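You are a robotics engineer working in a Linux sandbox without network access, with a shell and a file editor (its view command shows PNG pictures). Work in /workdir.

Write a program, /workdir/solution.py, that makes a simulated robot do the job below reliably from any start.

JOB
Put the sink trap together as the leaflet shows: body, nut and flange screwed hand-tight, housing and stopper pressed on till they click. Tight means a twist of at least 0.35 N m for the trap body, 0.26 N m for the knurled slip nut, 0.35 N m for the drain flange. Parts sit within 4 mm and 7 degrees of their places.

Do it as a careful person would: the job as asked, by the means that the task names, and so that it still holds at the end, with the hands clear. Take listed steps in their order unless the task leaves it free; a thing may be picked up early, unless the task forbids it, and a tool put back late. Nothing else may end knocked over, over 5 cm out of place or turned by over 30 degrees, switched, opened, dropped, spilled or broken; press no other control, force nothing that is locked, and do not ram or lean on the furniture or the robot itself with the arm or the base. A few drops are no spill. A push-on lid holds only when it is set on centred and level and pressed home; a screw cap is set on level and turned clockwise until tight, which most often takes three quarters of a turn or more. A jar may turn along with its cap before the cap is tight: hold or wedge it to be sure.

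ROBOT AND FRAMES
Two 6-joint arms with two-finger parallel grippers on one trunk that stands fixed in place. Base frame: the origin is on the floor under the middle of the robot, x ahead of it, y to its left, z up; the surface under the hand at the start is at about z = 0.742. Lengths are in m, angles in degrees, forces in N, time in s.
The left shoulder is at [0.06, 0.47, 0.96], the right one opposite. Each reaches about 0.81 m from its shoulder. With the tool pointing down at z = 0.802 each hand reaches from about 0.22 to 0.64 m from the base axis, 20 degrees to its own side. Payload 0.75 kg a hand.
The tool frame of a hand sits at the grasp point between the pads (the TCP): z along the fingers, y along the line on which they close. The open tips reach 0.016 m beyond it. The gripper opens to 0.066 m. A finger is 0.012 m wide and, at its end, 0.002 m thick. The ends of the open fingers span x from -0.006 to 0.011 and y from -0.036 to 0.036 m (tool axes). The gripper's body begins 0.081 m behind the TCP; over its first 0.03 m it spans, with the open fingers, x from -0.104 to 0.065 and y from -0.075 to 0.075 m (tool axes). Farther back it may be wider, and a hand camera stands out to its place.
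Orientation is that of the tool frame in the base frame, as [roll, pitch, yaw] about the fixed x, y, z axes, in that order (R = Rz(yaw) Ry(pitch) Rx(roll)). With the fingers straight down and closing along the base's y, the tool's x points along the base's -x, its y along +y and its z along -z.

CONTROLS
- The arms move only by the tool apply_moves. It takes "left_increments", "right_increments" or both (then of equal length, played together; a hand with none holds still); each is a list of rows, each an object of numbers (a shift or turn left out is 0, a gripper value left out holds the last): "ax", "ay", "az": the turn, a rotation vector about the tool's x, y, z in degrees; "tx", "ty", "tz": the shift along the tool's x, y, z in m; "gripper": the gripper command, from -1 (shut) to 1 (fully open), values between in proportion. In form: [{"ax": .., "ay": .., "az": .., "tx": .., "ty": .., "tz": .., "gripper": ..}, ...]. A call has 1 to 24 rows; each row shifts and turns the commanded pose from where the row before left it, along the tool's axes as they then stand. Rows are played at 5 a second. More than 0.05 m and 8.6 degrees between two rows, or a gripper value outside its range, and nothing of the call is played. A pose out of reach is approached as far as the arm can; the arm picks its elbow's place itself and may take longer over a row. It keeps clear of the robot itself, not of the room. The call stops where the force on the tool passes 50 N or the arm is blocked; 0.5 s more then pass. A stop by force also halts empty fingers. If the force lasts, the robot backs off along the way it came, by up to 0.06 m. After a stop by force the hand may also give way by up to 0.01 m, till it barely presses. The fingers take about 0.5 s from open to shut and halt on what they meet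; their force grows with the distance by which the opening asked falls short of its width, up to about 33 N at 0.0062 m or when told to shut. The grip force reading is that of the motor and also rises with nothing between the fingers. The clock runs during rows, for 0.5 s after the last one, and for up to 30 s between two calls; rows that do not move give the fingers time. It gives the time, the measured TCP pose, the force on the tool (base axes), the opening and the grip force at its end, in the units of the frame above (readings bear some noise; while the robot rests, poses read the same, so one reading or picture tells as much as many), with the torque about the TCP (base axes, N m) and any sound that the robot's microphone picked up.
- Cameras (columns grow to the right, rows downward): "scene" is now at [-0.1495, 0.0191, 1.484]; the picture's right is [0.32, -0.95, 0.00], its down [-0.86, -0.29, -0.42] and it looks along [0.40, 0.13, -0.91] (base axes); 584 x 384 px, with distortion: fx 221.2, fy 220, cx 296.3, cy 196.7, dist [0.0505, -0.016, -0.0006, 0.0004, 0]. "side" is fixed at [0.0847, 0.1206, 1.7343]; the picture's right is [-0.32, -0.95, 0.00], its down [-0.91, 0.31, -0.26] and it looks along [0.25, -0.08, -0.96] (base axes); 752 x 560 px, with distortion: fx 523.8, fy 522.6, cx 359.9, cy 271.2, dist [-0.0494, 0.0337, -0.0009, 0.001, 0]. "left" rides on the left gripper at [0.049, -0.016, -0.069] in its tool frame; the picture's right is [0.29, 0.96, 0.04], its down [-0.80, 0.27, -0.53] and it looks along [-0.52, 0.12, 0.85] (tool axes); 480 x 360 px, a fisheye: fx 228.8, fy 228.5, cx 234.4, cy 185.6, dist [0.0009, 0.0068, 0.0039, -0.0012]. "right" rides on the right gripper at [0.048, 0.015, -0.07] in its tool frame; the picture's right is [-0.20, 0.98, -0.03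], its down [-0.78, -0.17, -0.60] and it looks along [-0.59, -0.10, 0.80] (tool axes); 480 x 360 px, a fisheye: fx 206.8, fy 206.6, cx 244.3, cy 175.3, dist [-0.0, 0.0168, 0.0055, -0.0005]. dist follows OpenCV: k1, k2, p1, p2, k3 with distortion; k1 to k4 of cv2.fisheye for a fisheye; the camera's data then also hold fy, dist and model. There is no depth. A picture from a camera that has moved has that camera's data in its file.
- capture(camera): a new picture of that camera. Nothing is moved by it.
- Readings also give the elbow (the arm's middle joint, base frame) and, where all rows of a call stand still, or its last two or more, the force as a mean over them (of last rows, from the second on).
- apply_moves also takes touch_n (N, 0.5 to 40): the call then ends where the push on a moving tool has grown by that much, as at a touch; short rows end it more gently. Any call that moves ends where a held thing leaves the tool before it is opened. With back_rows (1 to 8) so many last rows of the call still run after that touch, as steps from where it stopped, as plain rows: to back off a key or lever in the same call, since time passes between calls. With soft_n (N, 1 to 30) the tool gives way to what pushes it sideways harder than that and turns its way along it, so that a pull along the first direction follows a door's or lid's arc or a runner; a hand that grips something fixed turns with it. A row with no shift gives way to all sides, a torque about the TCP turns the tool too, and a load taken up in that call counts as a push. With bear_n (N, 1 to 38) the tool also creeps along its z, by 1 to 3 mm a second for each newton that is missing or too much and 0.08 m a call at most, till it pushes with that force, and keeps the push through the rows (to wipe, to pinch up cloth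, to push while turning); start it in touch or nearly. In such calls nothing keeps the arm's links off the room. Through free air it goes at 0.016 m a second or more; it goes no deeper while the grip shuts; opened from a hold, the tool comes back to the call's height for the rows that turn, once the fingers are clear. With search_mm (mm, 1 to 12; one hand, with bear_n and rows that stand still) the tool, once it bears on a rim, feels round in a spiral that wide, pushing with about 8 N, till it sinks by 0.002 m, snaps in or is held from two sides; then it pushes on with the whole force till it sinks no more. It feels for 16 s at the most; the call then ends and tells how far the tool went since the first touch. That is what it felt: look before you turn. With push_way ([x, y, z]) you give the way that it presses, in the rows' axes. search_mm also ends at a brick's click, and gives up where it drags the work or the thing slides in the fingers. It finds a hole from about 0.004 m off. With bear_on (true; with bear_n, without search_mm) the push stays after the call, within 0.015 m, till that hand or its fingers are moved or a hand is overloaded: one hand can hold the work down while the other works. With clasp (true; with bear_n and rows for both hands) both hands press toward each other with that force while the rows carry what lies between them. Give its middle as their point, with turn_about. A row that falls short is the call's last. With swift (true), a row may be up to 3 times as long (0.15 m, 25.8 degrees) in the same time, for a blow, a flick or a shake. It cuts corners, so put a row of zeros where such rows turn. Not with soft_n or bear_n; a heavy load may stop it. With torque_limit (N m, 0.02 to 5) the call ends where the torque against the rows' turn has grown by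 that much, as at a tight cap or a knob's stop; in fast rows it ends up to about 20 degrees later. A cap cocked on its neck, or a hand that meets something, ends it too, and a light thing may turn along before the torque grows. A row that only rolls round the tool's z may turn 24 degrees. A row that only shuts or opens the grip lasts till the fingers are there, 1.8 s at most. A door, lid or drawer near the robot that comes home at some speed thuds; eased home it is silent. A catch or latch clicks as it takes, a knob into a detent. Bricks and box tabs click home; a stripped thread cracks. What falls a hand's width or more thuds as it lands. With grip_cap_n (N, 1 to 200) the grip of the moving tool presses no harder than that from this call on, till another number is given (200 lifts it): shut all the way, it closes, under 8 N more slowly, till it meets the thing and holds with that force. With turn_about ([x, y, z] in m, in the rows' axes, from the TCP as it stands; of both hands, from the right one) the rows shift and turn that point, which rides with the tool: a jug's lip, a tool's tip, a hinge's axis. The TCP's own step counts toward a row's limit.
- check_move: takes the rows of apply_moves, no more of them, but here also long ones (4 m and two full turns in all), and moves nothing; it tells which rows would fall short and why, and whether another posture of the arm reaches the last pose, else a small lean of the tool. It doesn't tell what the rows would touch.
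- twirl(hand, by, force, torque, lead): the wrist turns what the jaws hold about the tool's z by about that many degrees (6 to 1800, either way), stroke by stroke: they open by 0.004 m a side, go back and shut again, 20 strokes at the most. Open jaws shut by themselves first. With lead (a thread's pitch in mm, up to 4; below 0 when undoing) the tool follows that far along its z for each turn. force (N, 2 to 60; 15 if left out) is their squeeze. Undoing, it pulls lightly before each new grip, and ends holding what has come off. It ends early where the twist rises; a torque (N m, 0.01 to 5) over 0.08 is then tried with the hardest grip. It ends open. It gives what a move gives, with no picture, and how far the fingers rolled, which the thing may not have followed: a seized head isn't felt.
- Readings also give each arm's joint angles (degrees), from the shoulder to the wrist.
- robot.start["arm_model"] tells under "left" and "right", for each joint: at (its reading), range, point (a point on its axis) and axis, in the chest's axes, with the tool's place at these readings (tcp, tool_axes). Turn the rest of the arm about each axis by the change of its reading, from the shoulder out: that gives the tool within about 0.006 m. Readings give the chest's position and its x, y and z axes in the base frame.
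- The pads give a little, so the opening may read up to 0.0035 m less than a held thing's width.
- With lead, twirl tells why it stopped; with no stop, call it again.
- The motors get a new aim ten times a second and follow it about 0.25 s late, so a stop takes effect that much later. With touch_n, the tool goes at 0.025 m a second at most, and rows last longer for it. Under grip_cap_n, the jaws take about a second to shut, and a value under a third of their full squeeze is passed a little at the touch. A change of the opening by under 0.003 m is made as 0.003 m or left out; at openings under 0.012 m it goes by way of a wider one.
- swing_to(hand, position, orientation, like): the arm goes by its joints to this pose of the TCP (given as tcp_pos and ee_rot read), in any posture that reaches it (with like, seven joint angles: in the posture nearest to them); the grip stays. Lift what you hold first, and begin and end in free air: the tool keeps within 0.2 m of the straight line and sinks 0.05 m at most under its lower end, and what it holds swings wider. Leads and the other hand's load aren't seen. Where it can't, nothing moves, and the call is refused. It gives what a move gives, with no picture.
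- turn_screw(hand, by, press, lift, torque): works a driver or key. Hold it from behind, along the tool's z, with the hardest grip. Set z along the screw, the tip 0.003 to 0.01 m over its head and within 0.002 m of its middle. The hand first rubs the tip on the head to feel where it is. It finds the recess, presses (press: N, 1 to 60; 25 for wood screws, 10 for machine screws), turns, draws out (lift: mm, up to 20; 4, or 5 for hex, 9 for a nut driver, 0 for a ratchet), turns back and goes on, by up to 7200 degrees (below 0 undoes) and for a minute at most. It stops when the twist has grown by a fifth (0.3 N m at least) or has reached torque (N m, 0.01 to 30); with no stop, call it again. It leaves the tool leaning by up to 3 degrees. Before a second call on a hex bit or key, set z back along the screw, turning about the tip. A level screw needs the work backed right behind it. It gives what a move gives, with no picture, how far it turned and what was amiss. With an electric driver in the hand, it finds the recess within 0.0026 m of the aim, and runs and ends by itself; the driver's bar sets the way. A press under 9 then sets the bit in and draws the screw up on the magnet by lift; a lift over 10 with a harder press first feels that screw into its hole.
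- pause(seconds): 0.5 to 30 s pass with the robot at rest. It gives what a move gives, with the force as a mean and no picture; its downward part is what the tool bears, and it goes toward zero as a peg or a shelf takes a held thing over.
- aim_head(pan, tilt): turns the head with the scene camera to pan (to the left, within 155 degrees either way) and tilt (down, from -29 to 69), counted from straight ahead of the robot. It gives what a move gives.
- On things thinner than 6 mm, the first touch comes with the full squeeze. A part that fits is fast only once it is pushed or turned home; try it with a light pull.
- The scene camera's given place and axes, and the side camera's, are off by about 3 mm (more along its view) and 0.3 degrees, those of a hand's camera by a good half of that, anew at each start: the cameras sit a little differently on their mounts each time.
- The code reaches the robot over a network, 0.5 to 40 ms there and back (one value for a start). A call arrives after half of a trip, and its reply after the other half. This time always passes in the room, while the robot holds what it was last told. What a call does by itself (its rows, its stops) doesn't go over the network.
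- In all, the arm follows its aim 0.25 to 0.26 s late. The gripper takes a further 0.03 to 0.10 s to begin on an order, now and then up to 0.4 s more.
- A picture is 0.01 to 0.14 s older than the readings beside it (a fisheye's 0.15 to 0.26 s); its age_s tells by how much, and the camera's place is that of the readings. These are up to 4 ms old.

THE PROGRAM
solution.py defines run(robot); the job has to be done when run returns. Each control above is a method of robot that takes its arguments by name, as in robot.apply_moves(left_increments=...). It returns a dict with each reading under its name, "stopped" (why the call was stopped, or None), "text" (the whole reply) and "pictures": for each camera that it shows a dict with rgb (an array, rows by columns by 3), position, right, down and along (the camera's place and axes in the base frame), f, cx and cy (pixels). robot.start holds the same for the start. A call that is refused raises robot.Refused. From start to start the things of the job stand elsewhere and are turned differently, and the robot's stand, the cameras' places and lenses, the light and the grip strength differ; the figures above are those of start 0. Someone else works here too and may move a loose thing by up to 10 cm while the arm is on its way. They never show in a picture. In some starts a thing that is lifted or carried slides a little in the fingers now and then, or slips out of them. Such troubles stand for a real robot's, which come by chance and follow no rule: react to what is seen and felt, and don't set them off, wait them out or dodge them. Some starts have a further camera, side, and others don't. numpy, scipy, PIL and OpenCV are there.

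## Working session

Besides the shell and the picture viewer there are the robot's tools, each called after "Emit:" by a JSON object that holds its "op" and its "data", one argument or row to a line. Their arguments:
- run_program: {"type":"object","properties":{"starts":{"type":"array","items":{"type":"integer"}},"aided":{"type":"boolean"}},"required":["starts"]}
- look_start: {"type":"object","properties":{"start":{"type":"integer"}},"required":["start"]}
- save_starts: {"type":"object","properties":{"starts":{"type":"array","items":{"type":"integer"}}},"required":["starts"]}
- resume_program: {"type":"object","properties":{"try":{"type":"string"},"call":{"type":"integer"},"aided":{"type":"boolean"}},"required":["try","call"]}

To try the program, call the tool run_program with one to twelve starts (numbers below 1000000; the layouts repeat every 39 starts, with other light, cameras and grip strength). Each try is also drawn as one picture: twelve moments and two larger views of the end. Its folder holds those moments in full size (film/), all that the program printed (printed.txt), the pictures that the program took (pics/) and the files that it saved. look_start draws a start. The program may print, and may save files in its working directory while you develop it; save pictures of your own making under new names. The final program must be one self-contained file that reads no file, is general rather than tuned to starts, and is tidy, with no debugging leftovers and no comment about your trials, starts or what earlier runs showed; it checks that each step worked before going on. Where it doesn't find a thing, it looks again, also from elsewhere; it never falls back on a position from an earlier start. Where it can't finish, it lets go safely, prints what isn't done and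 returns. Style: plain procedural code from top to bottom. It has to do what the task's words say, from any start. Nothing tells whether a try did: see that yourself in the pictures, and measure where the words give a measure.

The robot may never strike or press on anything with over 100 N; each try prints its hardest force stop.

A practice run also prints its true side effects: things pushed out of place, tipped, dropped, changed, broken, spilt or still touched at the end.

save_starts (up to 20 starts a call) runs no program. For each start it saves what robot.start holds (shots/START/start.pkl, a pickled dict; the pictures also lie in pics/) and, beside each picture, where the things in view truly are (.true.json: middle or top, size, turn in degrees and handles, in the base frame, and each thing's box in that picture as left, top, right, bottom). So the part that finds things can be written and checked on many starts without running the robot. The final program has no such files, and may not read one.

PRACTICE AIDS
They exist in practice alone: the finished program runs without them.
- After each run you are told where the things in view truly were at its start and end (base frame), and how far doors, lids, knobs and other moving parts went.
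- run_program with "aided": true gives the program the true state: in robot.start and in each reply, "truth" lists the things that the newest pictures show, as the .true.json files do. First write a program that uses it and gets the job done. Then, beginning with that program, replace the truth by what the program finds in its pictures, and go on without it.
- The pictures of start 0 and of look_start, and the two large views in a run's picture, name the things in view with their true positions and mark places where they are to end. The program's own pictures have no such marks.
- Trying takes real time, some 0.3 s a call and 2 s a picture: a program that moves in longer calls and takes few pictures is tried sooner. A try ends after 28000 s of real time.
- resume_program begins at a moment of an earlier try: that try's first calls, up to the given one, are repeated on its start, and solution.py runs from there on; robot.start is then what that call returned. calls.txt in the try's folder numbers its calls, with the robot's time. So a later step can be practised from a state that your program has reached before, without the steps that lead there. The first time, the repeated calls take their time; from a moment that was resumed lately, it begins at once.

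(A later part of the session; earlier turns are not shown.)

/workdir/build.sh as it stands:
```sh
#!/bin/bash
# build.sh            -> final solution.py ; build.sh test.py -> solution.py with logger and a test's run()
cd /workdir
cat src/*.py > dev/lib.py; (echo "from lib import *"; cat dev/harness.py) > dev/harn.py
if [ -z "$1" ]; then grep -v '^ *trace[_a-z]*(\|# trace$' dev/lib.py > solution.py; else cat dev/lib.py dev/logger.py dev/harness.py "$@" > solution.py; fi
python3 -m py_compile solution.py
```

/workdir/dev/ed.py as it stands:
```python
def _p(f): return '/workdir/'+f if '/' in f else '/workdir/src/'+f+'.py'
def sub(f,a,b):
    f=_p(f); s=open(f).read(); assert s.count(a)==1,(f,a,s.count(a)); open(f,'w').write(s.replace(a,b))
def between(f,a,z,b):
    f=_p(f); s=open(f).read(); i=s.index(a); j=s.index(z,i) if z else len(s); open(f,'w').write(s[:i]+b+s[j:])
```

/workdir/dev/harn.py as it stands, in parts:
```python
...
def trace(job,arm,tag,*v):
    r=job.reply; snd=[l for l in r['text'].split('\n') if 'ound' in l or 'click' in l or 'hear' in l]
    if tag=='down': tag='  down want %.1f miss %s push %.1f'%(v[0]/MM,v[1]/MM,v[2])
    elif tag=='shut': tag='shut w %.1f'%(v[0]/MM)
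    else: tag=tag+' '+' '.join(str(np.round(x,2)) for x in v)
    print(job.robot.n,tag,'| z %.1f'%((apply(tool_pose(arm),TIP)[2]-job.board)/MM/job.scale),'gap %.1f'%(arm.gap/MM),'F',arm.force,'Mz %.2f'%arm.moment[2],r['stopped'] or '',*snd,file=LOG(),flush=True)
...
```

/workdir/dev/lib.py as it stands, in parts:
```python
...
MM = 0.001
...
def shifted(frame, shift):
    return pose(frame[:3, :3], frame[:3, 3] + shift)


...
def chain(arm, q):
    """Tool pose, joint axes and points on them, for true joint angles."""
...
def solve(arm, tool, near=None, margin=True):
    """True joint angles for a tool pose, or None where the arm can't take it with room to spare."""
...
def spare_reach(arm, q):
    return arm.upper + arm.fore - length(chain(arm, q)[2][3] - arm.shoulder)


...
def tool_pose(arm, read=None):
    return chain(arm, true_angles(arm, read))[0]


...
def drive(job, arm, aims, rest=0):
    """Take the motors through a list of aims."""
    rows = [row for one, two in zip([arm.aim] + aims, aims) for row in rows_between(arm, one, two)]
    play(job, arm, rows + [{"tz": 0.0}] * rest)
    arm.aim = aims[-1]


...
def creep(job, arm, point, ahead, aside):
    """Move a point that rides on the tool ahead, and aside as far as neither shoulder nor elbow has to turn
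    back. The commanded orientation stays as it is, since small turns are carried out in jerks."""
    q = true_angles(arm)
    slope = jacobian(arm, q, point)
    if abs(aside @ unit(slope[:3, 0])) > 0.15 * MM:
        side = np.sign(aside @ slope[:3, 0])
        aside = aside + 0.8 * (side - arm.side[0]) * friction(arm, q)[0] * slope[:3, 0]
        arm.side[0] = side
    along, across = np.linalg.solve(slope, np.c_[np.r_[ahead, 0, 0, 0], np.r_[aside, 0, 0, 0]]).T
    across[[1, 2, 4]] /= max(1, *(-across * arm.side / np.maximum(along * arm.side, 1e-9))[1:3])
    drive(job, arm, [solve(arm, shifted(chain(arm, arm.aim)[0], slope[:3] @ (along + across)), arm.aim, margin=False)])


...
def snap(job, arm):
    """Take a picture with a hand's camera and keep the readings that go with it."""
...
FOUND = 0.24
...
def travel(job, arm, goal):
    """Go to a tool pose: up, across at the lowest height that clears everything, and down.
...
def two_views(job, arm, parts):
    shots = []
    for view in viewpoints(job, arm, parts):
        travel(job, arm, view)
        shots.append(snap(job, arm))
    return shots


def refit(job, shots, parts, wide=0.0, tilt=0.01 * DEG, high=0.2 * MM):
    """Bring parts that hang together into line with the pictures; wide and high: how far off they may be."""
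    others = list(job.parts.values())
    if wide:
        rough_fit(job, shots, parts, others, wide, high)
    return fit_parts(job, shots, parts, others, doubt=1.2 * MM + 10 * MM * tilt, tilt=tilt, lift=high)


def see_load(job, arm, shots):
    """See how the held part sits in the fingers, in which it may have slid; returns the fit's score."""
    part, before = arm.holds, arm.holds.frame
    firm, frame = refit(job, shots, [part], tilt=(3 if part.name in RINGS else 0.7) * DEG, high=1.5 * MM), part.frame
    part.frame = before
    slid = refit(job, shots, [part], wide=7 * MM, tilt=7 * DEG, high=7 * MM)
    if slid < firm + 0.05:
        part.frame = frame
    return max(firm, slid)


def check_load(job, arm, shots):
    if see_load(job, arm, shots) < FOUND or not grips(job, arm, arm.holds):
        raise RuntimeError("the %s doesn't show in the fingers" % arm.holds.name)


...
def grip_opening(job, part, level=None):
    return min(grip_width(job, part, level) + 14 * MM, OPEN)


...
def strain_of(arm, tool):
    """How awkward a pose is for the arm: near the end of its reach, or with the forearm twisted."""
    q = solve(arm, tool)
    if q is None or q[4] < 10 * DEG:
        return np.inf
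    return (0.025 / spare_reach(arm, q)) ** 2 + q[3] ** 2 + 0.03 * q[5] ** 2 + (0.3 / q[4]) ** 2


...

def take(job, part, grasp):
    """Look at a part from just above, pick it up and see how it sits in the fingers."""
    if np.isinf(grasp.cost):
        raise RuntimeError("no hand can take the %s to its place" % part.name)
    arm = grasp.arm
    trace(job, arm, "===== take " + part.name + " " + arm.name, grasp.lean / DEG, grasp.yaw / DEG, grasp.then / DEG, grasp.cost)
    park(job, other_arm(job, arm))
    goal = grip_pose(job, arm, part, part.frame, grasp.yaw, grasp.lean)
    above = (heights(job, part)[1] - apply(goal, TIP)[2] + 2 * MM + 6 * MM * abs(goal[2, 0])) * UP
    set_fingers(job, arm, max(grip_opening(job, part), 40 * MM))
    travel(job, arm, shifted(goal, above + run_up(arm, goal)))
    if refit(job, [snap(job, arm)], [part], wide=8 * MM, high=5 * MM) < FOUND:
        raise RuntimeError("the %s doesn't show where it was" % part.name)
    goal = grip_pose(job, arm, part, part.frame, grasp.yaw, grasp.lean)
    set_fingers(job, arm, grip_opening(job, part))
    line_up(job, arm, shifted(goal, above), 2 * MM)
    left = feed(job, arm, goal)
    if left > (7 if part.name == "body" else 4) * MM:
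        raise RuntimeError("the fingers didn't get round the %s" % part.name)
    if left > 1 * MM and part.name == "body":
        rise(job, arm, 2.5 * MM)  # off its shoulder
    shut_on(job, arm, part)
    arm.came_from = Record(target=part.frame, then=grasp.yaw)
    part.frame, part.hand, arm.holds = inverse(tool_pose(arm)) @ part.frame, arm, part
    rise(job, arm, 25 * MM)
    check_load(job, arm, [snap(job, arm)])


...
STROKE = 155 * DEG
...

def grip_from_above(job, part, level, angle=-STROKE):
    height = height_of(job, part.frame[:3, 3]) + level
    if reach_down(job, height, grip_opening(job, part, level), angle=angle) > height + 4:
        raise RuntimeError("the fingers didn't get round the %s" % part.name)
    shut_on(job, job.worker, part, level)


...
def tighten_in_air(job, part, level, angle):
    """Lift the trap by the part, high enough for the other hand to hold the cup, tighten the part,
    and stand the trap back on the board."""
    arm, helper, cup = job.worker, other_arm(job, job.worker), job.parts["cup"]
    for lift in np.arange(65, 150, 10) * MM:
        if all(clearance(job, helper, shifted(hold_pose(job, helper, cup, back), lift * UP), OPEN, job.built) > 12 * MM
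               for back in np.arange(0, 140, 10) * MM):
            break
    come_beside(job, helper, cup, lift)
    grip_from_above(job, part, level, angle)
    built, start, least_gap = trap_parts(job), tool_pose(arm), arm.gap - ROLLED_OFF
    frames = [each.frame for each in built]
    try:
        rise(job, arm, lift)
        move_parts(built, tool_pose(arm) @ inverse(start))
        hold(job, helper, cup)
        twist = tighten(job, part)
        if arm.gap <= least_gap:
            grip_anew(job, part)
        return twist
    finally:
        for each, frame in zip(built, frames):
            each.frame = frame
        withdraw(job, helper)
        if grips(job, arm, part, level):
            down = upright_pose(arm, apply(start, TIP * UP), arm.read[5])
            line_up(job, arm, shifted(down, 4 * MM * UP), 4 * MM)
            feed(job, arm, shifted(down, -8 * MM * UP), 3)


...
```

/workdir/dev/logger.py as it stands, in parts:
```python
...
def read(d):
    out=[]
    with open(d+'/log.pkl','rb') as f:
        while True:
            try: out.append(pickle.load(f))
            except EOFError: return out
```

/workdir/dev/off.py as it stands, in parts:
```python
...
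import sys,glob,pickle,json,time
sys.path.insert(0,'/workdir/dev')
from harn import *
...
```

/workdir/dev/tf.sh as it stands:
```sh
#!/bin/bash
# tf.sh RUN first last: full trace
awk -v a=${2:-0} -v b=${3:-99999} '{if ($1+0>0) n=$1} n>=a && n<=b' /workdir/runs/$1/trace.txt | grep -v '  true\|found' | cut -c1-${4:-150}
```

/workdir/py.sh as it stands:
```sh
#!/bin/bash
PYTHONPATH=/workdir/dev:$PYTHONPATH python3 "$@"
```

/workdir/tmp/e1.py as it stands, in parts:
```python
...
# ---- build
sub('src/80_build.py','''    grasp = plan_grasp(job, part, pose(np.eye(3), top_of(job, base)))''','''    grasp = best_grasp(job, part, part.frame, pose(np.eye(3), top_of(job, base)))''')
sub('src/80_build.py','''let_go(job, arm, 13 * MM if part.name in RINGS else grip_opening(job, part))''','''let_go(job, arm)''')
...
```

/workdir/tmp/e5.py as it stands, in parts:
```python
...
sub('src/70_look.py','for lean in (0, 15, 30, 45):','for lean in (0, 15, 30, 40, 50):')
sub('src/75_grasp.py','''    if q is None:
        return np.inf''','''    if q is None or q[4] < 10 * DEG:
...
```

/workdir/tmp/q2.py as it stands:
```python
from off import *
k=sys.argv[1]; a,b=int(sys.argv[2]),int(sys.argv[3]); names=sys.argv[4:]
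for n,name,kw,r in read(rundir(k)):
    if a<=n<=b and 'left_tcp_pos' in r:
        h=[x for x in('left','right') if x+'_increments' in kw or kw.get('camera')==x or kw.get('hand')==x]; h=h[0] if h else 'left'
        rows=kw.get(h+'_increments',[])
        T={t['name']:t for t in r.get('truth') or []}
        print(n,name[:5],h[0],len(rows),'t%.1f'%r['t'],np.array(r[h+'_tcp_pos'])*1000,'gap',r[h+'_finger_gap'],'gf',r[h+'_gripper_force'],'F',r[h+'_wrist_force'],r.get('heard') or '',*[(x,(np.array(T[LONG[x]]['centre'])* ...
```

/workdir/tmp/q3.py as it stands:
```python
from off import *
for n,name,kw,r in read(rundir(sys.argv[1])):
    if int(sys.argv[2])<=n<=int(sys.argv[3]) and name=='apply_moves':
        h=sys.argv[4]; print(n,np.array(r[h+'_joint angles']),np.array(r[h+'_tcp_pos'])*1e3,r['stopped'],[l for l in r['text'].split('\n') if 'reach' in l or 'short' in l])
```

Emit:
{"op": "run_program", "data": {
  "starts": [47,49,39,42,44,45],
  "aided": true
}}

```text
start 47: the program ran to its end; ended at 1942 s after 1684 calls; force stops 0; side effects: none; picture: runs/064_start47/film.png
truly, at the start (base frame, m): trap cup middle [0.364, 0.025, 0.766], turned -126.0 degrees; hair strainer middle [0.499, -0.007, 0.768], turned -85.0 degrees; black gasket middle [0.386, 0.293, 0.747], turned 72.0 degrees; inlet pipe middle [0.448, 0.115, 0.779], turned 81.0 degrees; blue slip washer middle [0.379, 0.207, 0.749], turned 104.0 degrees; red basin seal middle [0.378, 0.122, 0.75], turned 87.0 degrees; trap body middle [0.54, -0.11, 0.768], turned -159.0 degrees; knurled slip nut middle [0.3, -0.148, 0.748], turned 178.0 degrees; brass drain housing middle [0.548, -0.266, 0.759], turned 67.0 degrees; drain flange middle [0.377, -0.077, 0.75], turned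 38.0 degrees; pop-up stopper middle [0.292, -0.247, 0.753], turned 22.0 degrees; plumbing board middle [0.44, -0.001, 0.739], turned -93.0 degrees
truly, at the end (base frame, m): trap cup middle [0.356, 0.04, 0.766], turned -139.0 degrees; hair strainer middle [0.357, 0.039, 0.777], turned -104.0 degrees; black gasket middle [0.356, 0.041, 0.783], turned 45.0 degrees; inlet pipe middle [0.356, 0.04, 0.851], turned 133.0 degrees; blue slip washer middle [0.356, 0.04, 0.848], turned 101.0 degrees; red basin seal middle [0.357, 0.041, 0.916], turned 76.0 degrees; trap body middle [0.358, 0.051, 0.815], turned -11.0 degrees; knurled slip nut middle [0.356, 0.04, 0.846], turned 126.0 degrees; brass drain housing middle [0.356, 0.04, 0.898], turned 105.0 degrees; drain flange middle [0.356, 0.04, 0.916], turned 101.0 degrees; pop-up stopper middle [0.356, 0.04, 0.925], turned -156.0 degrees; coral towel middle [0.6, -0.545, 0.754], its own corners [[0.566, -0.43, 0.738], [0.522, -0.535, 0.739], [0.495, -0.653, 0.74], [0.596, -0.451, 0.775]], 29% lying open
off [-4.80  3.81  0.58] worst 6.0 scale 1.085 checkpoint 88
cup done at 154 s checkpoint 131
strainer done at 222 s checkpoint 199
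gasket done at 307 s checkpoint 279
body: the left arm was stopped: stopped in row 10 (left hand): the held thing left the tool; the commanded pose is now the measured one
   at call 492
body done at 762 s checkpoint 639
pipe done at 826 s checkpoint 697
washer done at 908 s checkpoint 773
nut done at 1288 s checkpoint 1108
housing done at 1396 s checkpoint 1203
seal done at 1475 s checkpoint 1274
flange done at 1821 s checkpoint 1593
stopper done at 1928 s checkpoint 1676
The trap is put together.

start 49: the program ran to its end; ended at 1843 s after 1584 calls; force stops 0; side effects: none; picture: runs/064_start49/film.png
truly, at the start (base frame, m): trap cup middle [0.48, 0.218, 0.771], turned -33.0 degrees; hair strainer middle [0.563, 0.342, 0.773], turned 159.0 degrees; black gasket middle [0.397, 0.423, 0.753], turned 89.0 degrees; inlet pipe middle [0.366, 0.148, 0.783], turned 126.0 degrees; blue slip washer middle [0.39, 0.335, 0.755], turned 71.0 degrees; red basin seal middle [0.407, 0.248, 0.756], turned 93.0 degrees; trap body middle [0.531, 0.045, 0.773], turned -31.0 degrees; knurled slip nut middle [0.323, -0.039, 0.753], turned -92.0 degrees; brass drain housing middle [0.593, 0.162, 0.764], turned -59.0 degrees; drain flange middle [0.609, -0.092, 0.755], turned -86.0 degrees; pop-up stopper middle [0.35, -0.127, 0.758], turned -105.0 degrees; plumbing board middle [0.467, 0.14, 0.745], turned -89.0 degrees
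truly, at the end (base frame, m): trap cup middle [0.348, 0.054, 0.771], turned 164.0 degrees; hair strainer middle [0.349, 0.054, 0.782], turned 26.0 degrees; black gasket middle [0.348, 0.053, 0.787], turned -22.0 degrees; inlet pipe middle [0.349, 0.053, 0.853], turned -99.0 degrees; blue slip washer middle [0.348, 0.053, 0.85], turned 138.0 degrees; red basin seal middle [0.348, 0.053, 0.916], turned 86.0 degrees; trap body middle [0.355, 0.062, 0.818], turned -41.0 degrees; knurled slip nut middle [0.348, 0.054, 0.848], turned 54.0 degrees; brass drain housing middle [0.349, 0.053, 0.898], turned -83.0 degrees; drain flange middle [0.349, 0.053, 0.916], turned 44.0 degrees; pop-up stopper middle [0.349, 0.053, 0.924], turned 131.0 degrees; coral towel middle [0.661, -0.393, 0.76], its own corners [[0.619, -0.28, 0.744], [0.582, -0.388, 0.745], [0.563, -0.508, 0.746], [0.651, -0.299, 0.781]], 29% lying open
off [-6.79 -0.50 -2.81] worst 2.4 scale 1.047 checkpoint 88
cup done at 162 s checkpoint 137
strainer done at 221 s checkpoint 193
gasket done at 302 s checkpoint 267
body done at 600 s checkpoint 527
pipe done at 670 s checkpoint 590
washer done at 788 s checkpoint 692
nut: the nut doesn't show in the fingers
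   at call 718
nut done at 1257 s checkpoint 1079
housing done at 1339 s checkpoint 1157
seal done at 1429 s checkpoint 1241
flange done at 1709 s checkpoint 1480
stopper done at 1829 s checkpoint 1576
The trap is put together.

start 39: the program ran to its end; ended at 1760 s after 1514 calls; force stops 0; side effects: none; picture: runs/064_start39/film.png
truly, at the start (base frame, m): trap cup middle [0.411, -0.026, 0.771], turned -52.0 degrees; hair strainer middle [0.386, 0.045, 0.773], turned 58.0 degrees; black gasket middle [0.301, 0.276, 0.756], turned 114.0 degrees; inlet pipe middle [0.368, 0.24, 0.782], turned 89.0 degrees; blue slip washer middle [0.308, 0.193, 0.758], turned -88.0 degrees; red basin seal middle [0.308, 0.115, 0.758], turned 96.0 degrees; trap body middle [0.524, 0.008, 0.773], turned -31.0 degrees; knurled slip nut middle [0.409, -0.141, 0.756], turned -90.0 degrees; brass drain housing middle [0.543, -0.104, 0.763], turned -95.0 degrees; drain flange middle [0.318, -0.085, 0.757], turned 48.0 degrees; pop-up stopper middle [0.338, -0.291, 0.76], turned 163.0 degrees; plumbing board middle [0.38, -0.004, 0.748], turned -88.0 degrees; sink trap leaflet middle [0.721, 0.063, 0.874], turned -86.0 degrees
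truly, at the end (base frame, m): trap cup middle [0.395, 0.139, 0.771], turned 162.0 degrees; hair strainer middle [0.396, 0.138, 0.781], turned 61.0 degrees; black gasket middle [0.394, 0.139, 0.786], turned 76.0 degrees; inlet pipe middle [0.395, 0.139, 0.845], turned 102.0 degrees; blue slip washer middle [0.395, 0.139, 0.842], turned -178.0 degrees; red basin seal middle [0.394, 0.139, 0.901], turned 6.0 degrees; trap body middle [0.404, 0.136, 0.813], turned -111.0 degrees; knurled slip nut middle [0.395, 0.139, 0.841], turned 17.0 degrees; brass drain housing middle [0.395, 0.139, 0.885], turned -43.0 degrees; drain flange middle [0.395, 0.139, 0.901], turned -88.0 degrees; pop-up stopper middle [0.395, 0.139, 0.908], turned -4.0 degrees; coral towel middle [0.593, -0.519, 0.763], its own corners [[0.548, -0.408, 0.748], [0.514, -0.517, 0.748], [0.498, -0.637, 0.749], [0.581, -0.426, 0.784]], 29% lying open
off [-0.61  0.73  0.71] worst 2.2 scale 0.933 checkpoint 88
cup done at 164 s checkpoint 130
strainer done at 226 s checkpoint 192
gasket done at 319 s checkpoint 277
body done at 640 s checkpoint 547
pipe done at 699 s checkpoint 603
washer done at 784 s checkpoint 681
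nut done at 1157 s checkpoint 996
housing done at 1254 s checkpoint 1077
seal done at 1335 s checkpoint 1151
flange done at 1638 s checkpoint 1425
stopper done at 1746 s checkpoint 1506
The trap is put together.

start 42: the program ran to its end; ended at 1769 s after 1526 calls; force stops 0; side effects: none; picture: runs/064_start42/film.png
truly, at the start (base frame, m): trap cup middle [0.469, 0.057, 0.768], turned 173.0 degrees; hair strainer middle [0.421, -0.045, 0.77], turned -40.0 degrees; black gasket middle [0.376, 0.32, 0.753], turned -92.0 degrees; inlet pipe middle [0.556, 0.24, 0.779], turned 4.0 degrees; blue slip washer middle [0.373, 0.232, 0.754], turned 101.0 degrees; red basin seal middle [0.38, 0.151, 0.754], turned -94.0 degrees; trap body middle [0.533, -0.061, 0.77], turned -4.0 degrees; knurled slip nut middle [0.577, 0.015, 0.752], turned 119.0 degrees; brass drain housing middle [0.316, 0.072, 0.762], turned 29.0 degrees; drain flange middle [0.285, -0.064, 0.747], turned 36.0 degrees; pop-up stopper middle [0.445, -0.314, 0.75], turned 37.0 degrees; plumbing board middle [0.443, 0.036, 0.744], turned -90.0 degrees
truly, at the end (base frame, m): trap cup middle [0.404, 0.07, 0.768], turned 91.0 degrees; hair strainer middle [0.403, 0.069, 0.777], turned -102.0 degrees; black gasket middle [0.404, 0.07, 0.782], turned -176.0 degrees; inlet pipe middle [0.403, 0.07, 0.842], turned -53.0 degrees; blue slip washer middle [0.404, 0.07, 0.84], turned 120.0 degrees; red basin seal middle [0.403, 0.071, 0.899], turned -110.0 degrees; trap body middle [0.41, 0.062, 0.81], turned -143.0 degrees; knurled slip nut middle [0.404, 0.07, 0.838], turned -3.0 degrees; brass drain housing middle [0.403, 0.07, 0.883], turned -19.0 degrees; drain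 flange middle [0.403, 0.07, 0.899], turned -3.0 degrees; pop-up stopper middle [0.403, 0.07, 0.907], turned -77.0 degrees; coral towel middle [0.633, -0.498, 0.759], its own corners [[0.593, -0.385, 0.743], [0.554, -0.493, 0.744], [0.535, -0.612, 0.745], [0.624, -0.404, 0.78]], 29% lying open
off [-1.60  3.26  3.86] worst 4.1 scale 0.949 checkpoint 88
cup: the cup doesn't show where it was
   at call 92
cup done at 259 s checkpoint 185
strainer done at 311 s checkpoint 238
gasket done at 408 s checkpoint 330
body done at 713 s checkpoint 585
pipe done at 770 s checkpoint 640
washer done at 863 s checkpoint 726
nut done at 1202 s checkpoint 1022
housing done at 1282 s checkpoint 1099
seal done at 1359 s checkpoint 1169
flange done at 1656 s checkpoint 1438
stopper done at 1756 s checkpoint 1518
The trap is put together.

start 44: the program ran to its end; ended at 1945 s after 1724 calls; force stops 0; side effects: none; picture: runs/064_start44/film.png
truly, at the start (base frame, m): trap cup middle [0.473, -0.094, 0.761], turned -72.0 degrees; hair strainer middle [0.36, -0.012, 0.763], turned -67.0 degrees; black gasket middle [0.399, 0.25, 0.745], turned -98.0 degrees; inlet pipe middle [0.563, 0.1, 0.772], turned 41.0 degrees; blue slip washer middle [0.389, 0.168, 0.746], turned -112.0 degrees; red basin seal middle [0.386, 0.094, 0.747], turned 92.0 degrees; trap body middle [0.46, -0.261, 0.763], turned 32.0 degrees; knurled slip nut middle [0.265, -0.219, 0.743], turned -146.0 degrees; brass drain housing middle [0.54, -0.257, 0.755], turned 100.0 degrees; drain flange middle [0.334, -0.208, 0.746], turned -24.0 degrees; pop-up stopper middle [0.483, -0.393, 0.743], turned 84.0 degrees; plumbing board middle [0.435, -0.032, 0.737], turned -96.0 degrees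; sink trap leaflet middle [0.748, -0.153, 0.863], turned -105.0 degrees; coral towel middle [0.564, -0.584, 0.752], its own corners [[0.536, -0.467, 0.736], [0.486, -0.57, 0.737], [0.453, -0.687, 0.738], [0.565, -0.49, 0.773]], 29% lying open
truly, at the end (base frame, m): trap cup middle [0.363, -0.114, 0.761], turned 9.0 degrees; hair strainer middle [0.363, -0.114, 0.77], turned -30.0 degrees; black gasket middle [0.363, -0.114, 0.776], turned 146.0 degrees; inlet pipe middle [0.363, -0.113, 0.836], turned 147.0 degrees; blue slip washer middle [0.363, -0.113, 0.834], turned -92.0 degrees; red basin seal middle [0.364, -0.113, 0.894], turned 92.0 degrees; trap body middle [0.355, -0.119, 0.804], turned 124.0 degrees; knurled slip nut middle [0.363, -0.114, 0.832], turned -101.0 degrees; brass drain housing middle [0.363, -0.113, 0.877], turned 110.0 degrees; drain flange middle [0.363, -0.113, 0.894], turned 137.0 degrees; pop-up stopper middle [0.363, -0.113, 0.901], turned 125.0 degrees; coral towel middle [0.564, -0.584, 0.752], its own corners [[0.536, -0.467, 0.736], [0.486, -0.57, 0.737], [0.453, -0.687, 0.738], [0.565, -0.49, 0.773]], 29% lying open
off [ 2.76 -1.01  0.40] worst 1.4 scale 0.963 checkpoint 88
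cup done at 152 s checkpoint 129
strainer done at 203 s checkpoint 184
gasket done at 320 s checkpoint 272
body done at 831 s checkpoint 762
pipe done at 918 s checkpoint 829
washer done at 1078 s checkpoint 951
nut done at 1402 s checkpoint 1241
housing done at 1478 s checkpoint 1315
seal done at 1557 s checkpoint 1384
flange done at 1847 s checkpoint 1638
stopper done at 1929 s checkpoint 1716
The trap is put together.

start 45: the program ran to its end; ended at 1977 s after 1691 calls; force stops 0; side effects: none; picture: runs/064_start45/film.png
truly, at the start (base frame, m): trap cup middle [0.478, 0.03, 0.78], turned 74.0 degrees; hair strainer middle [0.361, 0.115, 0.782], turned 56.0 degrees; black gasket middle [0.421, 0.276, 0.764], turned -110.0 degrees; inlet pipe middle [0.383, -0.044, 0.791], turned -99.0 degrees; blue slip washer middle [0.42, 0.196, 0.766], turned 104.0 degrees; red basin seal middle [0.429, 0.114, 0.766], turned 109.0 degrees; trap body middle [0.604, -0.106, 0.782], turned -165.0 degrees; knurled slip nut middle [0.626, 0.07, 0.764], turned -98.0 degrees; brass drain housing middle [0.368, 0.034, 0.774], turned 138.0 degrees; drain flange middle [0.367, -0.168, 0.765], turned -171.0 degrees; pop-up stopper middle [0.416, -0.381, 0.762], turned 32.0 degrees; plumbing board middle [0.492, 0.001, 0.756], turned -89.0 degrees
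truly, at the end (base frame, m): trap cup middle [0.439, -0.117, 0.78], turned -51.0 degrees; hair strainer middle [0.439, -0.118, 0.789], turned -134.0 degrees; black gasket middle [0.439, -0.117, 0.794], turned -103.0 degrees; inlet pipe middle [0.439, -0.117, 0.854], turned 3.0 degrees; blue slip washer middle [0.439, -0.117, 0.852], turned 38.0 degrees; red basin seal middle [0.439, -0.118, 0.911], turned 82.0 degrees; trap body middle [0.435, -0.108, 0.822], turned 21.0 degrees; knurled slip nut middle [0.438, -0.117, 0.85], turned 73.0 degrees; brass drain housing middle [0.439, -0.117, 0.895], turned 107.0 degrees; drain flange middle [0.439, -0.117, 0.911], turned -144.0 degrees; pop-up stopper middle [0.439, -0.117, 0.918], turned 179.0 degrees; coral towel middle [0.674, -0.529, 0.771], its own corners [[0.633, -0.416, 0.755], [0.595, -0.524, 0.756], [0.577, -0.644, 0.757], [0.664, -0.435, 0.792]], 29% lying open
off [-1.86  7.12 -1.72] worst 8.4 scale 0.950 checkpoint 88
cup done at 154 s checkpoint 129
strainer done at 220 s checkpoint 192
gasket: 'NoneType' object is not subscriptable
   at call 261
gasket done at 576 s checkpoint 454
body done at 859 s checkpoint 702
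pipe done at 918 s checkpoint 760
washer done at 1036 s checkpoint 853
nut done at 1400 s checkpoint 1169
housing done at 1498 s checkpoint 1264
seal done at 1586 s checkpoint 1343
flange done at 1873 s checkpoint 1609
stopper done at 1962 s checkpoint 1683
The trap is put together.
```

```bash
cd /workdir; ./py.sh dev/audit.py 64_47 64_49 64_39 64_42 64_44 64_45; grep -h "anew\|TROUBLE" runs/064_start*/trace.txt | cut -c1-260; dev/tf.sh 064_start45 254 261 150; dev/tf.sh 064_start49 714 718 150;  dev/tf.sh 064_start47 488 492 150; ./py.sh tmp/q2.py 64_47 490 494 cup body | cut -c1-190
```

```text
64_47 body 1309° 0.56/0.48 back -5 | nut 1325° 0.47/0.43 back 0 | flange 1327° 0.56/0.47 back 0 | off strainer 1.7 tilt cup 0
      g:s1 f0 s1 w:s0 f0 s0 s:s3 f0 s0 
64_49 body 1175° 0.53/0.48 back -4 | nut 1279° 0.51/0.42 back 1 | flange 987° 0.65/0.56 back 0 | off flange 2.0 tilt cup 0
      g:s6 f1 s1 w:s38 sp s2 f1 s3 s:s1 f0 s2 
64_39 body 1263° 0.55/0.52 back 0 | nut 1259° 0.47/0.40 back 0 | flange 1243° 0.56/0.55 back 0 | off strainer 1.9 tilt cup 0
      g:s6 f1 s2 w:s0 f1 s0 s:s1 f1 s1 
64_42 body 1227° 0.59/0.52 back -4 | nut 1213° 0.46/0.39 back 0 | flange 1163° 0.53/0.45 back -1 | off strainer 1.4 tilt cup 0
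      g:s8 f-0 s1 w:s0 f-0 s0 s:s3 f-0 s1 
64_44 body 1728° 0.56/0.54 back -4 | nut 1265° 0.48/0.42 back 1 | flange 1082° 0.55/0.52 back -1 | off seal 1.4 tilt cup 0
      g:s6 f0 s0 w:s33 sp s33 sp s0 f1 s0 s:s0 f0 s1 
64_45 body 1132° 0.57/0.51 back -5 | nut 1266° 0.45/0.38 back 0 | flange 1119° 0.54/0.46 back 0 | off strainer 1.0 tilt cup 0
      g:s4 f0 s1 w:s0 f1 s0 s:s2 f-0 s1 
92 TROUBLE the cup doesn't show where it was ['add_part', 'move_cup', 'take']
261 TROUBLE 'NoneType' object is not subscriptable ['add_part', 'set_on', 'hook_ring', 'feed', 'creep', 'drive', 'rows_between', 'chain']
492 TROUBLE the left arm was stopped: stopped in row 10 (left hand): the held thing left the tool; the commanded pose is now the measured one ['add_part', 'screw', 'tighten_in_air', 'rise', 'straight', 'follow', 'drive', 'play']
615 gripped anew [  0.99  -7.97 -26.24] [  0.54  -0.78 -24.79] | z 170.1 gap 57.8 F [-0.41  1.94  1.06] Mz -0.06 
1085 gripped anew [ 3.42  2.43 -7.08] [ 0.87  0.86 -7.75] | z 203.8 gap 51.2 F [-1.41  1.23 -0.24] Mz 0.03 
505 gripped anew [  6.51  -2.38 -27.05] [ -0.63   0.44 -26.95] | z 177.9 gap 55.7 F [-3.37  4.45 -0.16] Mz 0.01 
718 TROUBLE the nut doesn't show in the fingers ['add_part', 'take', 'check_load']
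1057 gripped anew [ 0.76  3.31 -6.38] [-1.30 -0.01 -6.67] | z 206.7 gap 49.3 F [ 2.87 -4.65  0.35] Mz 0.06 
256   down want 2.0 miss [ 0.29 -0.19 40.10] push 28.2 | z 107.5 gap 2.4 F [-4.60  8.70  5.10] Mz 0.00 
257 fit gasket x1 held score 0.66 moved [ 0.07 -0.11 -0.04] tilt [-8.18 -0.98] z 101.4 | err [ 8.50 -5.11 10.06] ttilt 9 yaw 86.0
257 fit gasket x1 held score 0.66 moved [ 0.08 -0.13 -0.06] tilt [-8.19 -0.95] z 101.4 | err [ 8.51 -5.13 10.04] ttilt 9 yaw 86.0
258   down want 2.0 miss [ 1.36 -1.94 54.35] push 8.3 | z 114.1 gap 2.4 F [-2.60  4.30  5.80] Mz 0.01 
259   down want 2.0 miss [ 2.28 -1.46 54.25] push 10.2 | z 114.0 gap 2.4 F [-3.70  5.60  6.40] Mz 0.05 
260   down want 2.0 miss [ 2.32 -1.35 54.33] push 12.3 | z 114.1 gap 2.4 F [-5.10  7.90  5.90] Mz 0.03 
261   down want 2.0 miss [ 4.12 -2.00 55.21] push 15.2 | z 115.0 gap 2.4 F [-3.40  6.20  6.10] Mz 0.02 
261 TROUBLE 'NoneType' object is not subscriptable ['add_part', 'set_on', 'hook_ring', 'feed', 'creep', 'drive', 'rows_between', 'chain']
714   down want 2.0 miss [-0.21 -0.51  1.07] push 0.0 | z 4.8 gap 65.9 F [ 0.80 -0.30  1.30] Mz 0.02 
715   down want 1.2 miss [ 0.09 -0.69 -0.13] push 0.0 | z 3.7 gap 65.9 F [ 0.20  0.30  2.00] Mz -0.05 
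716 shut w 51.9 | z 3.5 gap 49.3 F [ 0.20  0.60  3.46] Mz -0.07 
718 fit nut x1 held score 0.17 moved [ 0.78 -0.35  0.29] tilt [ 0.35  0.58] z 20.5 | err [ 1.27  0.93 -0.21] ttilt 1 yaw -92.0
718 fit nut x1 held score 0.18 moved [ 0.80 -0.65  0.65] tilt [-0.33  0.93] z 20.9 | err [ 1.18  0.69  0.16] ttilt 1 yaw -92.0
718 TROUBLE the nut doesn't show in the fingers ['add_part', 'take', 'check_load']
488   down want 2.1 miss [-0.35  0.40  3.44] push 0.2 | z 67.9 gap 65.5 F [ 0.90 -0.10  1.40] Mz 0.02 
489   down want 2.0 miss [-0.16  0.50  1.14] push 0.0 | z 65.8 gap 65.5 F [-0.20 -0.80  1.90] Mz 0.03 
490   down want 1.2 miss [-0.50  0.75 -1.39] push 0.0 | z 63.5 gap 65.5 F [ 0.70  0.10  2.10] Mz -0.02 
490 reached 64.83 | z 63.5 gap 65.5 F [ 0.70  0.10  2.10] Mz -0.02 
491 shut w 58.6 | z 63.2 gap 58.0 F [-1.41  3.29  1.98] Mz 0.01 
492 TROUBLE the left arm was stopped: stopped in row 10 (left hand): the held thing left the tool; the commanded pose is now the measured one ['add_pa
490 apply l 1 t555.2 [ 359.90   21.80  824.30] gap 0.0655 gf 0.0 F [0.7, 0.1, 2.1]  ('cup', [365, 33, 766], 0, -133.0) ('body', [355, 38, 815], 0, 63.0)
491 apply l 1 t556.7 [ 359.70   21.70  824.00] gap 0.058 gf 33.1 F [-3.2, 4.0, 2.5]  ('cup', [366, 34, 766], 0, -133.0) ('body', [356, 39, 815], 0, 63.0)
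492 apply l 20 t559.6 [ 358.50   24.30  859.00] gap 0.0415 gf 32.9 F [-1.1, 0.2, -4.5]  ('cup', [360, 39, 769], 1, -135.0) ('body', [351, 44, 818], 1, 61.0)
494 apply r 1 t560.3 [299.60 -89.20 910.50] gap 0.066 gf 0.1 F [1.1, 0.9, 0.2]  ('cup', [360, 39, 769], 1, -135.0) ('body', [351, 44, 818], 1, 61.0)
```

```bash
cd /workdir && dev/tr.sh 064_start45 88 454 | grep take; dev/tf.sh 064_start45 214 256 130 | awk 'NR<14||NR%3==0'; ./py.sh tmp/q3.py 64_45 214 262 left | awk 'NR<12||NR%4==0' | cut -c1-100; ./py.sh dev/looks.py 64_49 697 718; sed -n '/^def spare_reach/,/^def levers/p' src/20_arm.py
```

```text
88 ===== take cup right 30.0 80.72 133.77 2.74 F[ 1.30 -0.10 -0.80] Mz 0.02 
129 ===== take strainer right 30.0 63.36 43.76 1.88 F[-0.10  0.00 -2.50] Mz -0.06 
192 ===== take gasket left 30.0 107.14 -56.56 5.99 F[ 1.10 -0.10 -1.30] Mz -0.01 
324 ===== take gasket left 30.0 107.1 -56.71 5.56 F[ 0.74  0.02 -1.84] Mz -0.03 
454 ===== take body right 30.0 35.17 43.7 1.85 F[-1.10 -1.30  0.90] Mz 0.00 
218 fit gasket x1 held score 0.52 moved [ 0.58 -0.87 -0.80] tilt [-3.01 12.98] z 74.0 | err [ 5.07 -0.78  0.87] ttilt 13 yaw 84.0
218 fit gasket x1 held score 0.53 moved [ 0.64 -0.92 -0.76] tilt [-3.39 13.07] z 74.0 | err [ 5.12 -0.82  0.91] ttilt 13 yaw 84.0
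218 fit cup x1  score 0.50 moved [-0.83 -0.78  0.49] tilt [ 0.00 -0.00] z 0.1 | err [ 4.18  0.77  0.13] ttilt 0 yaw 122.0
218 fit cup x1  score 0.50 moved [ 0.00 -0.01 -0.00] tilt [ 0.00 -0.00] z 0.1 | err [ 4.19  0.76  0.12] ttilt 0 yaw 122.0
221   down want 2.0 miss [-0.37  1.02 10.43] push 0.0 | z 76.8 gap 2.4 F [-5.50  7.20  0.80] Mz -0.03 
222   down want 2.0 miss [-0.10  0.05 11.03] push 2.6 | z 77.4 gap 2.4 F [ 0.50 -1.30  0.90] Mz 0.04 
223   down want 2.0 miss [-0.50  0.76  7.85] push 0.7 | z 74.0 gap 2.4 F [-2.40  4.10  0.50] Mz 0.00 
224   down want 2.0 miss [-0.65  0.85  4.97] push 0.0 | z 71.0 gap 2.4 F [-2.70  5.30  0.50] Mz 0.02 
225   down want 2.0 miss [ 0.29 -0.38  2.64] push 0.0 | z 68.6 gap 2.4 F [-3.10  7.40  0.50] Mz -0.04 
226   down want 2.0 miss [ 0.42 -0.79  2.24] push 1.6 | z 68.1 gap 2.4 F [-1.50  2.40  1.50] Mz 0.02 
227   down want 2.0 miss [ 0.67 -1.71  2.42] push 3.8 | z 68.3 gap 2.4 F [ 0.20 -0.60  1.80] Mz 0.03 
228   down want 2.0 miss [ 0.14 -1.39 -0.96] push 1.2 | z 64.8 gap 2.4 F [-2.70  3.40  0.90] Mz 0.03 
231   down want 2.0 miss [-2.40  5.60 11.06] push 0.0 | z 77.4 gap 2.4 F [  5.80 -10.50  -1.30] Mz 0.04 
233   down want 2.0 miss [-3.59  4.71  8.82] push 0.9 | z 75.1 gap 2.4 F [ 4.80 -9.30 -1.20] Mz 0.00 
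236   down want 2.0 miss [-4.67  5.87  0.54] push 0.0 | z 66.4 gap 2.4 F [  6.00 -10.40  -1.10] Mz 0.03 
241   down want 2.0 miss [-3.18  5.04  4.13] push 0.3 | z 70.1 gap 2.4 F [ 0.00  1.80  0.10] Mz 0.05 
244   down want 2.0 miss [-4.39  4.14  0.02] push 0.8 | z 65.8 gap 2.4 F [ 0.50 -1.30  0.60] Mz 0.05 
248   down want 2.0 miss [-7.28 10.25  8.27] push 0.0 | z 74.1 gap 2.4 F [ 2.00 -3.20  1.00] Mz 0.03 
253   down want 2.0 miss [-0.71 -1.05 37.69] push 26.5 | z 105.0 gap 2.4 F [-4.90 10.10  4.90] Mz 0.00 
214 [47.50 44.90  0.00 66.50 -4.90 55.70 56.50] [ 461.20   53.50  826.50] None []
215 [ 52.50  55.40   0.00  51.30   5.40  31.10 -15.30] [479.90 -93.50 848.30] None []
217 [61.70 55.00  0.00 52.30 -6.10 30.50  1.40] [ 401.80 -141.60  846.90] None []
219 [ 60.80  62.60   0.00  29.20 -16.40  58.90   0.00] [ 438.90 -110.60  868.70] None []
220 [ 60.90  63.70   0.00  30.00 -17.00  57.10   0.80] [ 440.20 -111.30  853.30] None []
221 [ 60.90  64.70   0.00  28.60 -16.90  57.40   0.60] [ 441.10 -112.60  850.80] None []
222 [ 60.90  64.80   0.00  28.30 -16.90  57.40   0.60] [ 441.30 -113.50  851.40] None []
223 [ 60.90  65.00   0.00  28.40 -16.90  57.30   0.60] [ 441.00 -112.90  848.20] None []
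224 [ 60.90  65.20   0.00  28.40 -16.90  57.20   0.60] [ 440.90 -112.90  845.30] None []
225 [ 60.90  66.00   0.00  27.30 -16.90  57.30   0.70] [ 441.70 -114.00  843.00] None []
226 [ 60.90  66.10   0.00  27.30 -16.90  57.20   0.70] [ 441.80 -114.40  842.60] None []
227 [ 60.90  66.20   0.00  27.20 -16.90  57.00   0.70] [ 442.00 -115.30  842.80] None []
231 [ 60.80  62.30   0.00  33.00 -17.10  55.60   1.10] [ 439.30 -108.30  851.30] None []
235 [ 60.90  62.40   0.00  34.30 -17.60  54.20   1.80] [ 437.50 -108.80  843.60] None []
239 [ 60.80  62.30   0.00  33.70 -17.10  54.90   1.10] [ 438.70 -108.30  848.90] None []
243 [ 61.00  62.60   0.00  34.30 -17.60  53.80   1.70] [ 437.40 -109.80  842.90] None []
248 [ 60.80  64.00   0.00  29.40 -16.00  60.40  -0.20] [ 435.30 -103.70  848.00] None []
252 [ 60.90  62.80   0.00  30.90 -16.20  60.00   0.30] [ 434.00 -103.00  852.90] None []
256 [ 60.70  68.00   0.00  16.00 -15.00  67.00  -2.30] [ 442.00 -112.30  880.00] None []
261 [ 60.50  67.90   0.00  15.20 -15.00  66.80  -2.30] [ 445.40 -113.60  887.20] None []
def spare_reach(arm, q):
    return arm.upper + arm.fore - length(chain(arm, q)[2][3] - arm.shoulder)


def levers(arm, q):
```

View /workdir/tmp/m.png

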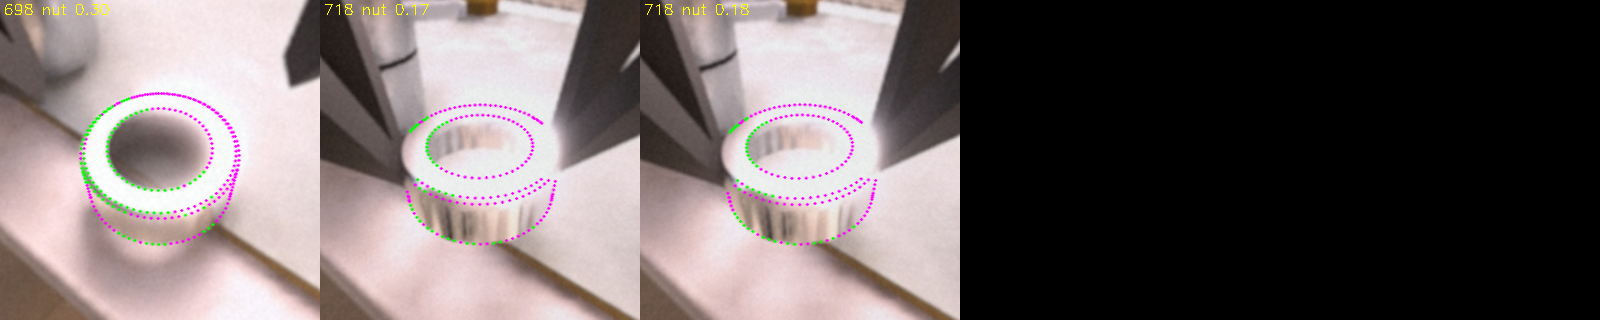

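```bash
cd /workdir && cat > tmp/e.py <<'E'
import sys; sys.path.insert(0,'/workdir/dev')
from ed import *
sub('70_look','    if slid < firm + 0.05:','    if slid < max(firm + 0.05, FOUND):')
sub('70_look','''    if see_load(job, arm, shots) < FOUND or''','''    """Glare can hide most of a shiny part from one side, so less is asked of one picture than of two."""
    if see_load(job, arm, shots) < FOUND * len(shots) / 2 or''')
sub('75_grasp','''    if refit(job, [snap(job, arm)], [part], wide=8 * MM, high=5 * MM) < FOUND:
        raise RuntimeError("the %s doesn't show where it was" % part.name)
''','''    see_closely(job, arm, part)
''')
sub('75_grasp','''def take(job, part, grasp):''','''def see_closely(job, arm, part):
    """Find a loose part from just above or, failing that, from two sides."""
    frame, above = part.frame, tool_pose(arm)
    if refit(job, [snap(job, arm)], [part], wide=8 * MM, high=5 * MM) < FOUND:
        part.frame = frame
        if refit(job, two_views(job, arm, [part]), [part], wide=8 * MM, high=5 * MM) < FOUND:
            raise RuntimeError("the %s doesn't show where it was" % part.name)
        travel(job, arm, above)


def take(job, part, grasp):''')
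sub('80_build','''def grip_from_above(job, part, level, angle=-STROKE):''','''def grip_from_above(job, part, level, off=0.0, angle=-STROKE):''')
sub('80_build','grip_opening(job, part, level), angle=angle)','grip_opening(job, part, level), off, angle)')
sub('80_build','    grip_from_above(job, part, level, angle)','    grip_from_above(job, part, level, 2.5 * MM, angle)')
E
python3 tmp/e.py; ./build.sh tmp/t0.py; cat > tmp/r4.py <<'E'
from off import *
import glob,re
out=[]
for f in sorted(glob.glob('/workdir/runs/0[56]*_start*/trace.txt')):
    d=os.path.dirname(f); k=d.split('/')[-1]
    if int(k[:3]) not in (56,57,58,59,62,64): continue
    J={n:r for n,name,kw,r in read(d) if name=='apply_moves'}
    cur=None; S={}
    for l in open(f):
        w=l.split()
        if '===== take' in l: cur=(w[0],w[3],w[4],w[5],w[8]); ph='take'
        if len(w)>1 and w[1]=='shut' and ph=='take': ph='place'
        if len(w)>1 and w[1] in('rests','hooked'): cur=None
        if cur and len(w)>1 and w[1]=='down' and int(w[0]) in J: S.setdefault(cur+(ph,),[]).append(J[int(w[0])][cur[2]+'_joint angles'][3])
    out+=[(np.median(v),min(v),len(v),k[1:3]+'_'+k[9:],*c[1:]) for c,v in S.items()]
out.sort()
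for o in out[:22]: print(*o)
print(len(out))
E
./py.sh tmp/r4.py
```

```text
Traceback (most recent call last):
  File "/workdir/tmp/r4.py", line 5, in <module>
    d=os.path.dirname(f); k=d.split('/')[-1]
      ^^
NameError: name 'os' is not defined. Did you forget to import 'os'?
```

```bash
cd /workdir && sed -i 's/import glob,re/import glob,re,os/' tmp/r4.py; ./py.sh tmp/r4.py
```

```text
33.5 14.2 40 64_45 gasket left 30.0 5.99 place
41.2 40.8 15 64_42 nut left 30.0 2.47 take
42.0 41.9 14 62_42 nut left 30.0 2.44 take
42.2 42.0 11 58_46 body left 30.0 2.68 take
42.849999999999994 38.7 36 64_45 gasket left 30.0 5.56 place
43.55 40.6 26 58_23 stopper right 40.0 3.98 place
43.6 43.4 14 58_46 nut left 30.0 2.24 take
44.0 43.0 11 56_16 stopper left 30.0 2.6 take
44.2 43.9 11 62_41 gasket left 30.0 2.26 place
44.3 43.6 8 56_12 gasket left 40.0 3.53 place
44.5 42.6 15 62_62 stopper right 40.0 3.92 place
44.5 43.3 14 57_18 nut right 20.0 3.26 take
44.6 43.2 21 56_12 strainer left 40.0 3.94 place
44.6 44.4 9 56_12 flange right 30.0 20.53 take
44.7 43.8 11 62_61 seal right 30.0 2.21 take
44.7 44.7 14 59_57 nut right 20.0 3.35 take
44.9 43.4 10 58_22 seal right 30.0 2.16 take
45.2 43.5 16 62_64 seal right 30.0 2.2 take
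45.2 43.9 10 64_45 washer left 40.0 2.75 place
45.4 44.1 18 56_16 cup left 10.0 2.52 take
45.6 43.3 20 56_12 seal right 30.0 2.23 take
45.7 45.6 10 64_44 seal right 20.0 1.49 take
904
```

```bash
cd /workdir && cat > tmp/e.py <<'E'
import sys; sys.path.insert(0,'/workdir/dev')
from ed import *
sub('20_arm','''    drive(job, arm, [solve(arm, shifted(chain(arm, arm.aim)[0], slope[:3] @ (along + across)), arm.aim, margin=False)])
''','''    aim = solve(arm, shifted(chain(arm, arm.aim)[0], slope[:3] @ (along + across)), arm.aim, margin=False)
    if aim is None:
        raise RuntimeError("the %s arm is at the end of its reach" % arm.name)
    drive(job, arm, [aim])
''')
sub('75_grasp','''    return (0.025 / spare_reach(arm, q)) ** 2 + q[3]''','''    return (0.027 / spare_reach(arm, q)) ** 2.5 + q[3]''')
E
python3 tmp/e.py; ./build.sh tmp/t0.py; rm -rf tmp/src_065; cp -r src tmp/src_065; df -h /workdir | tail -1
```

```text
/dev/vda        252G  7.6G   74G  10% /
```

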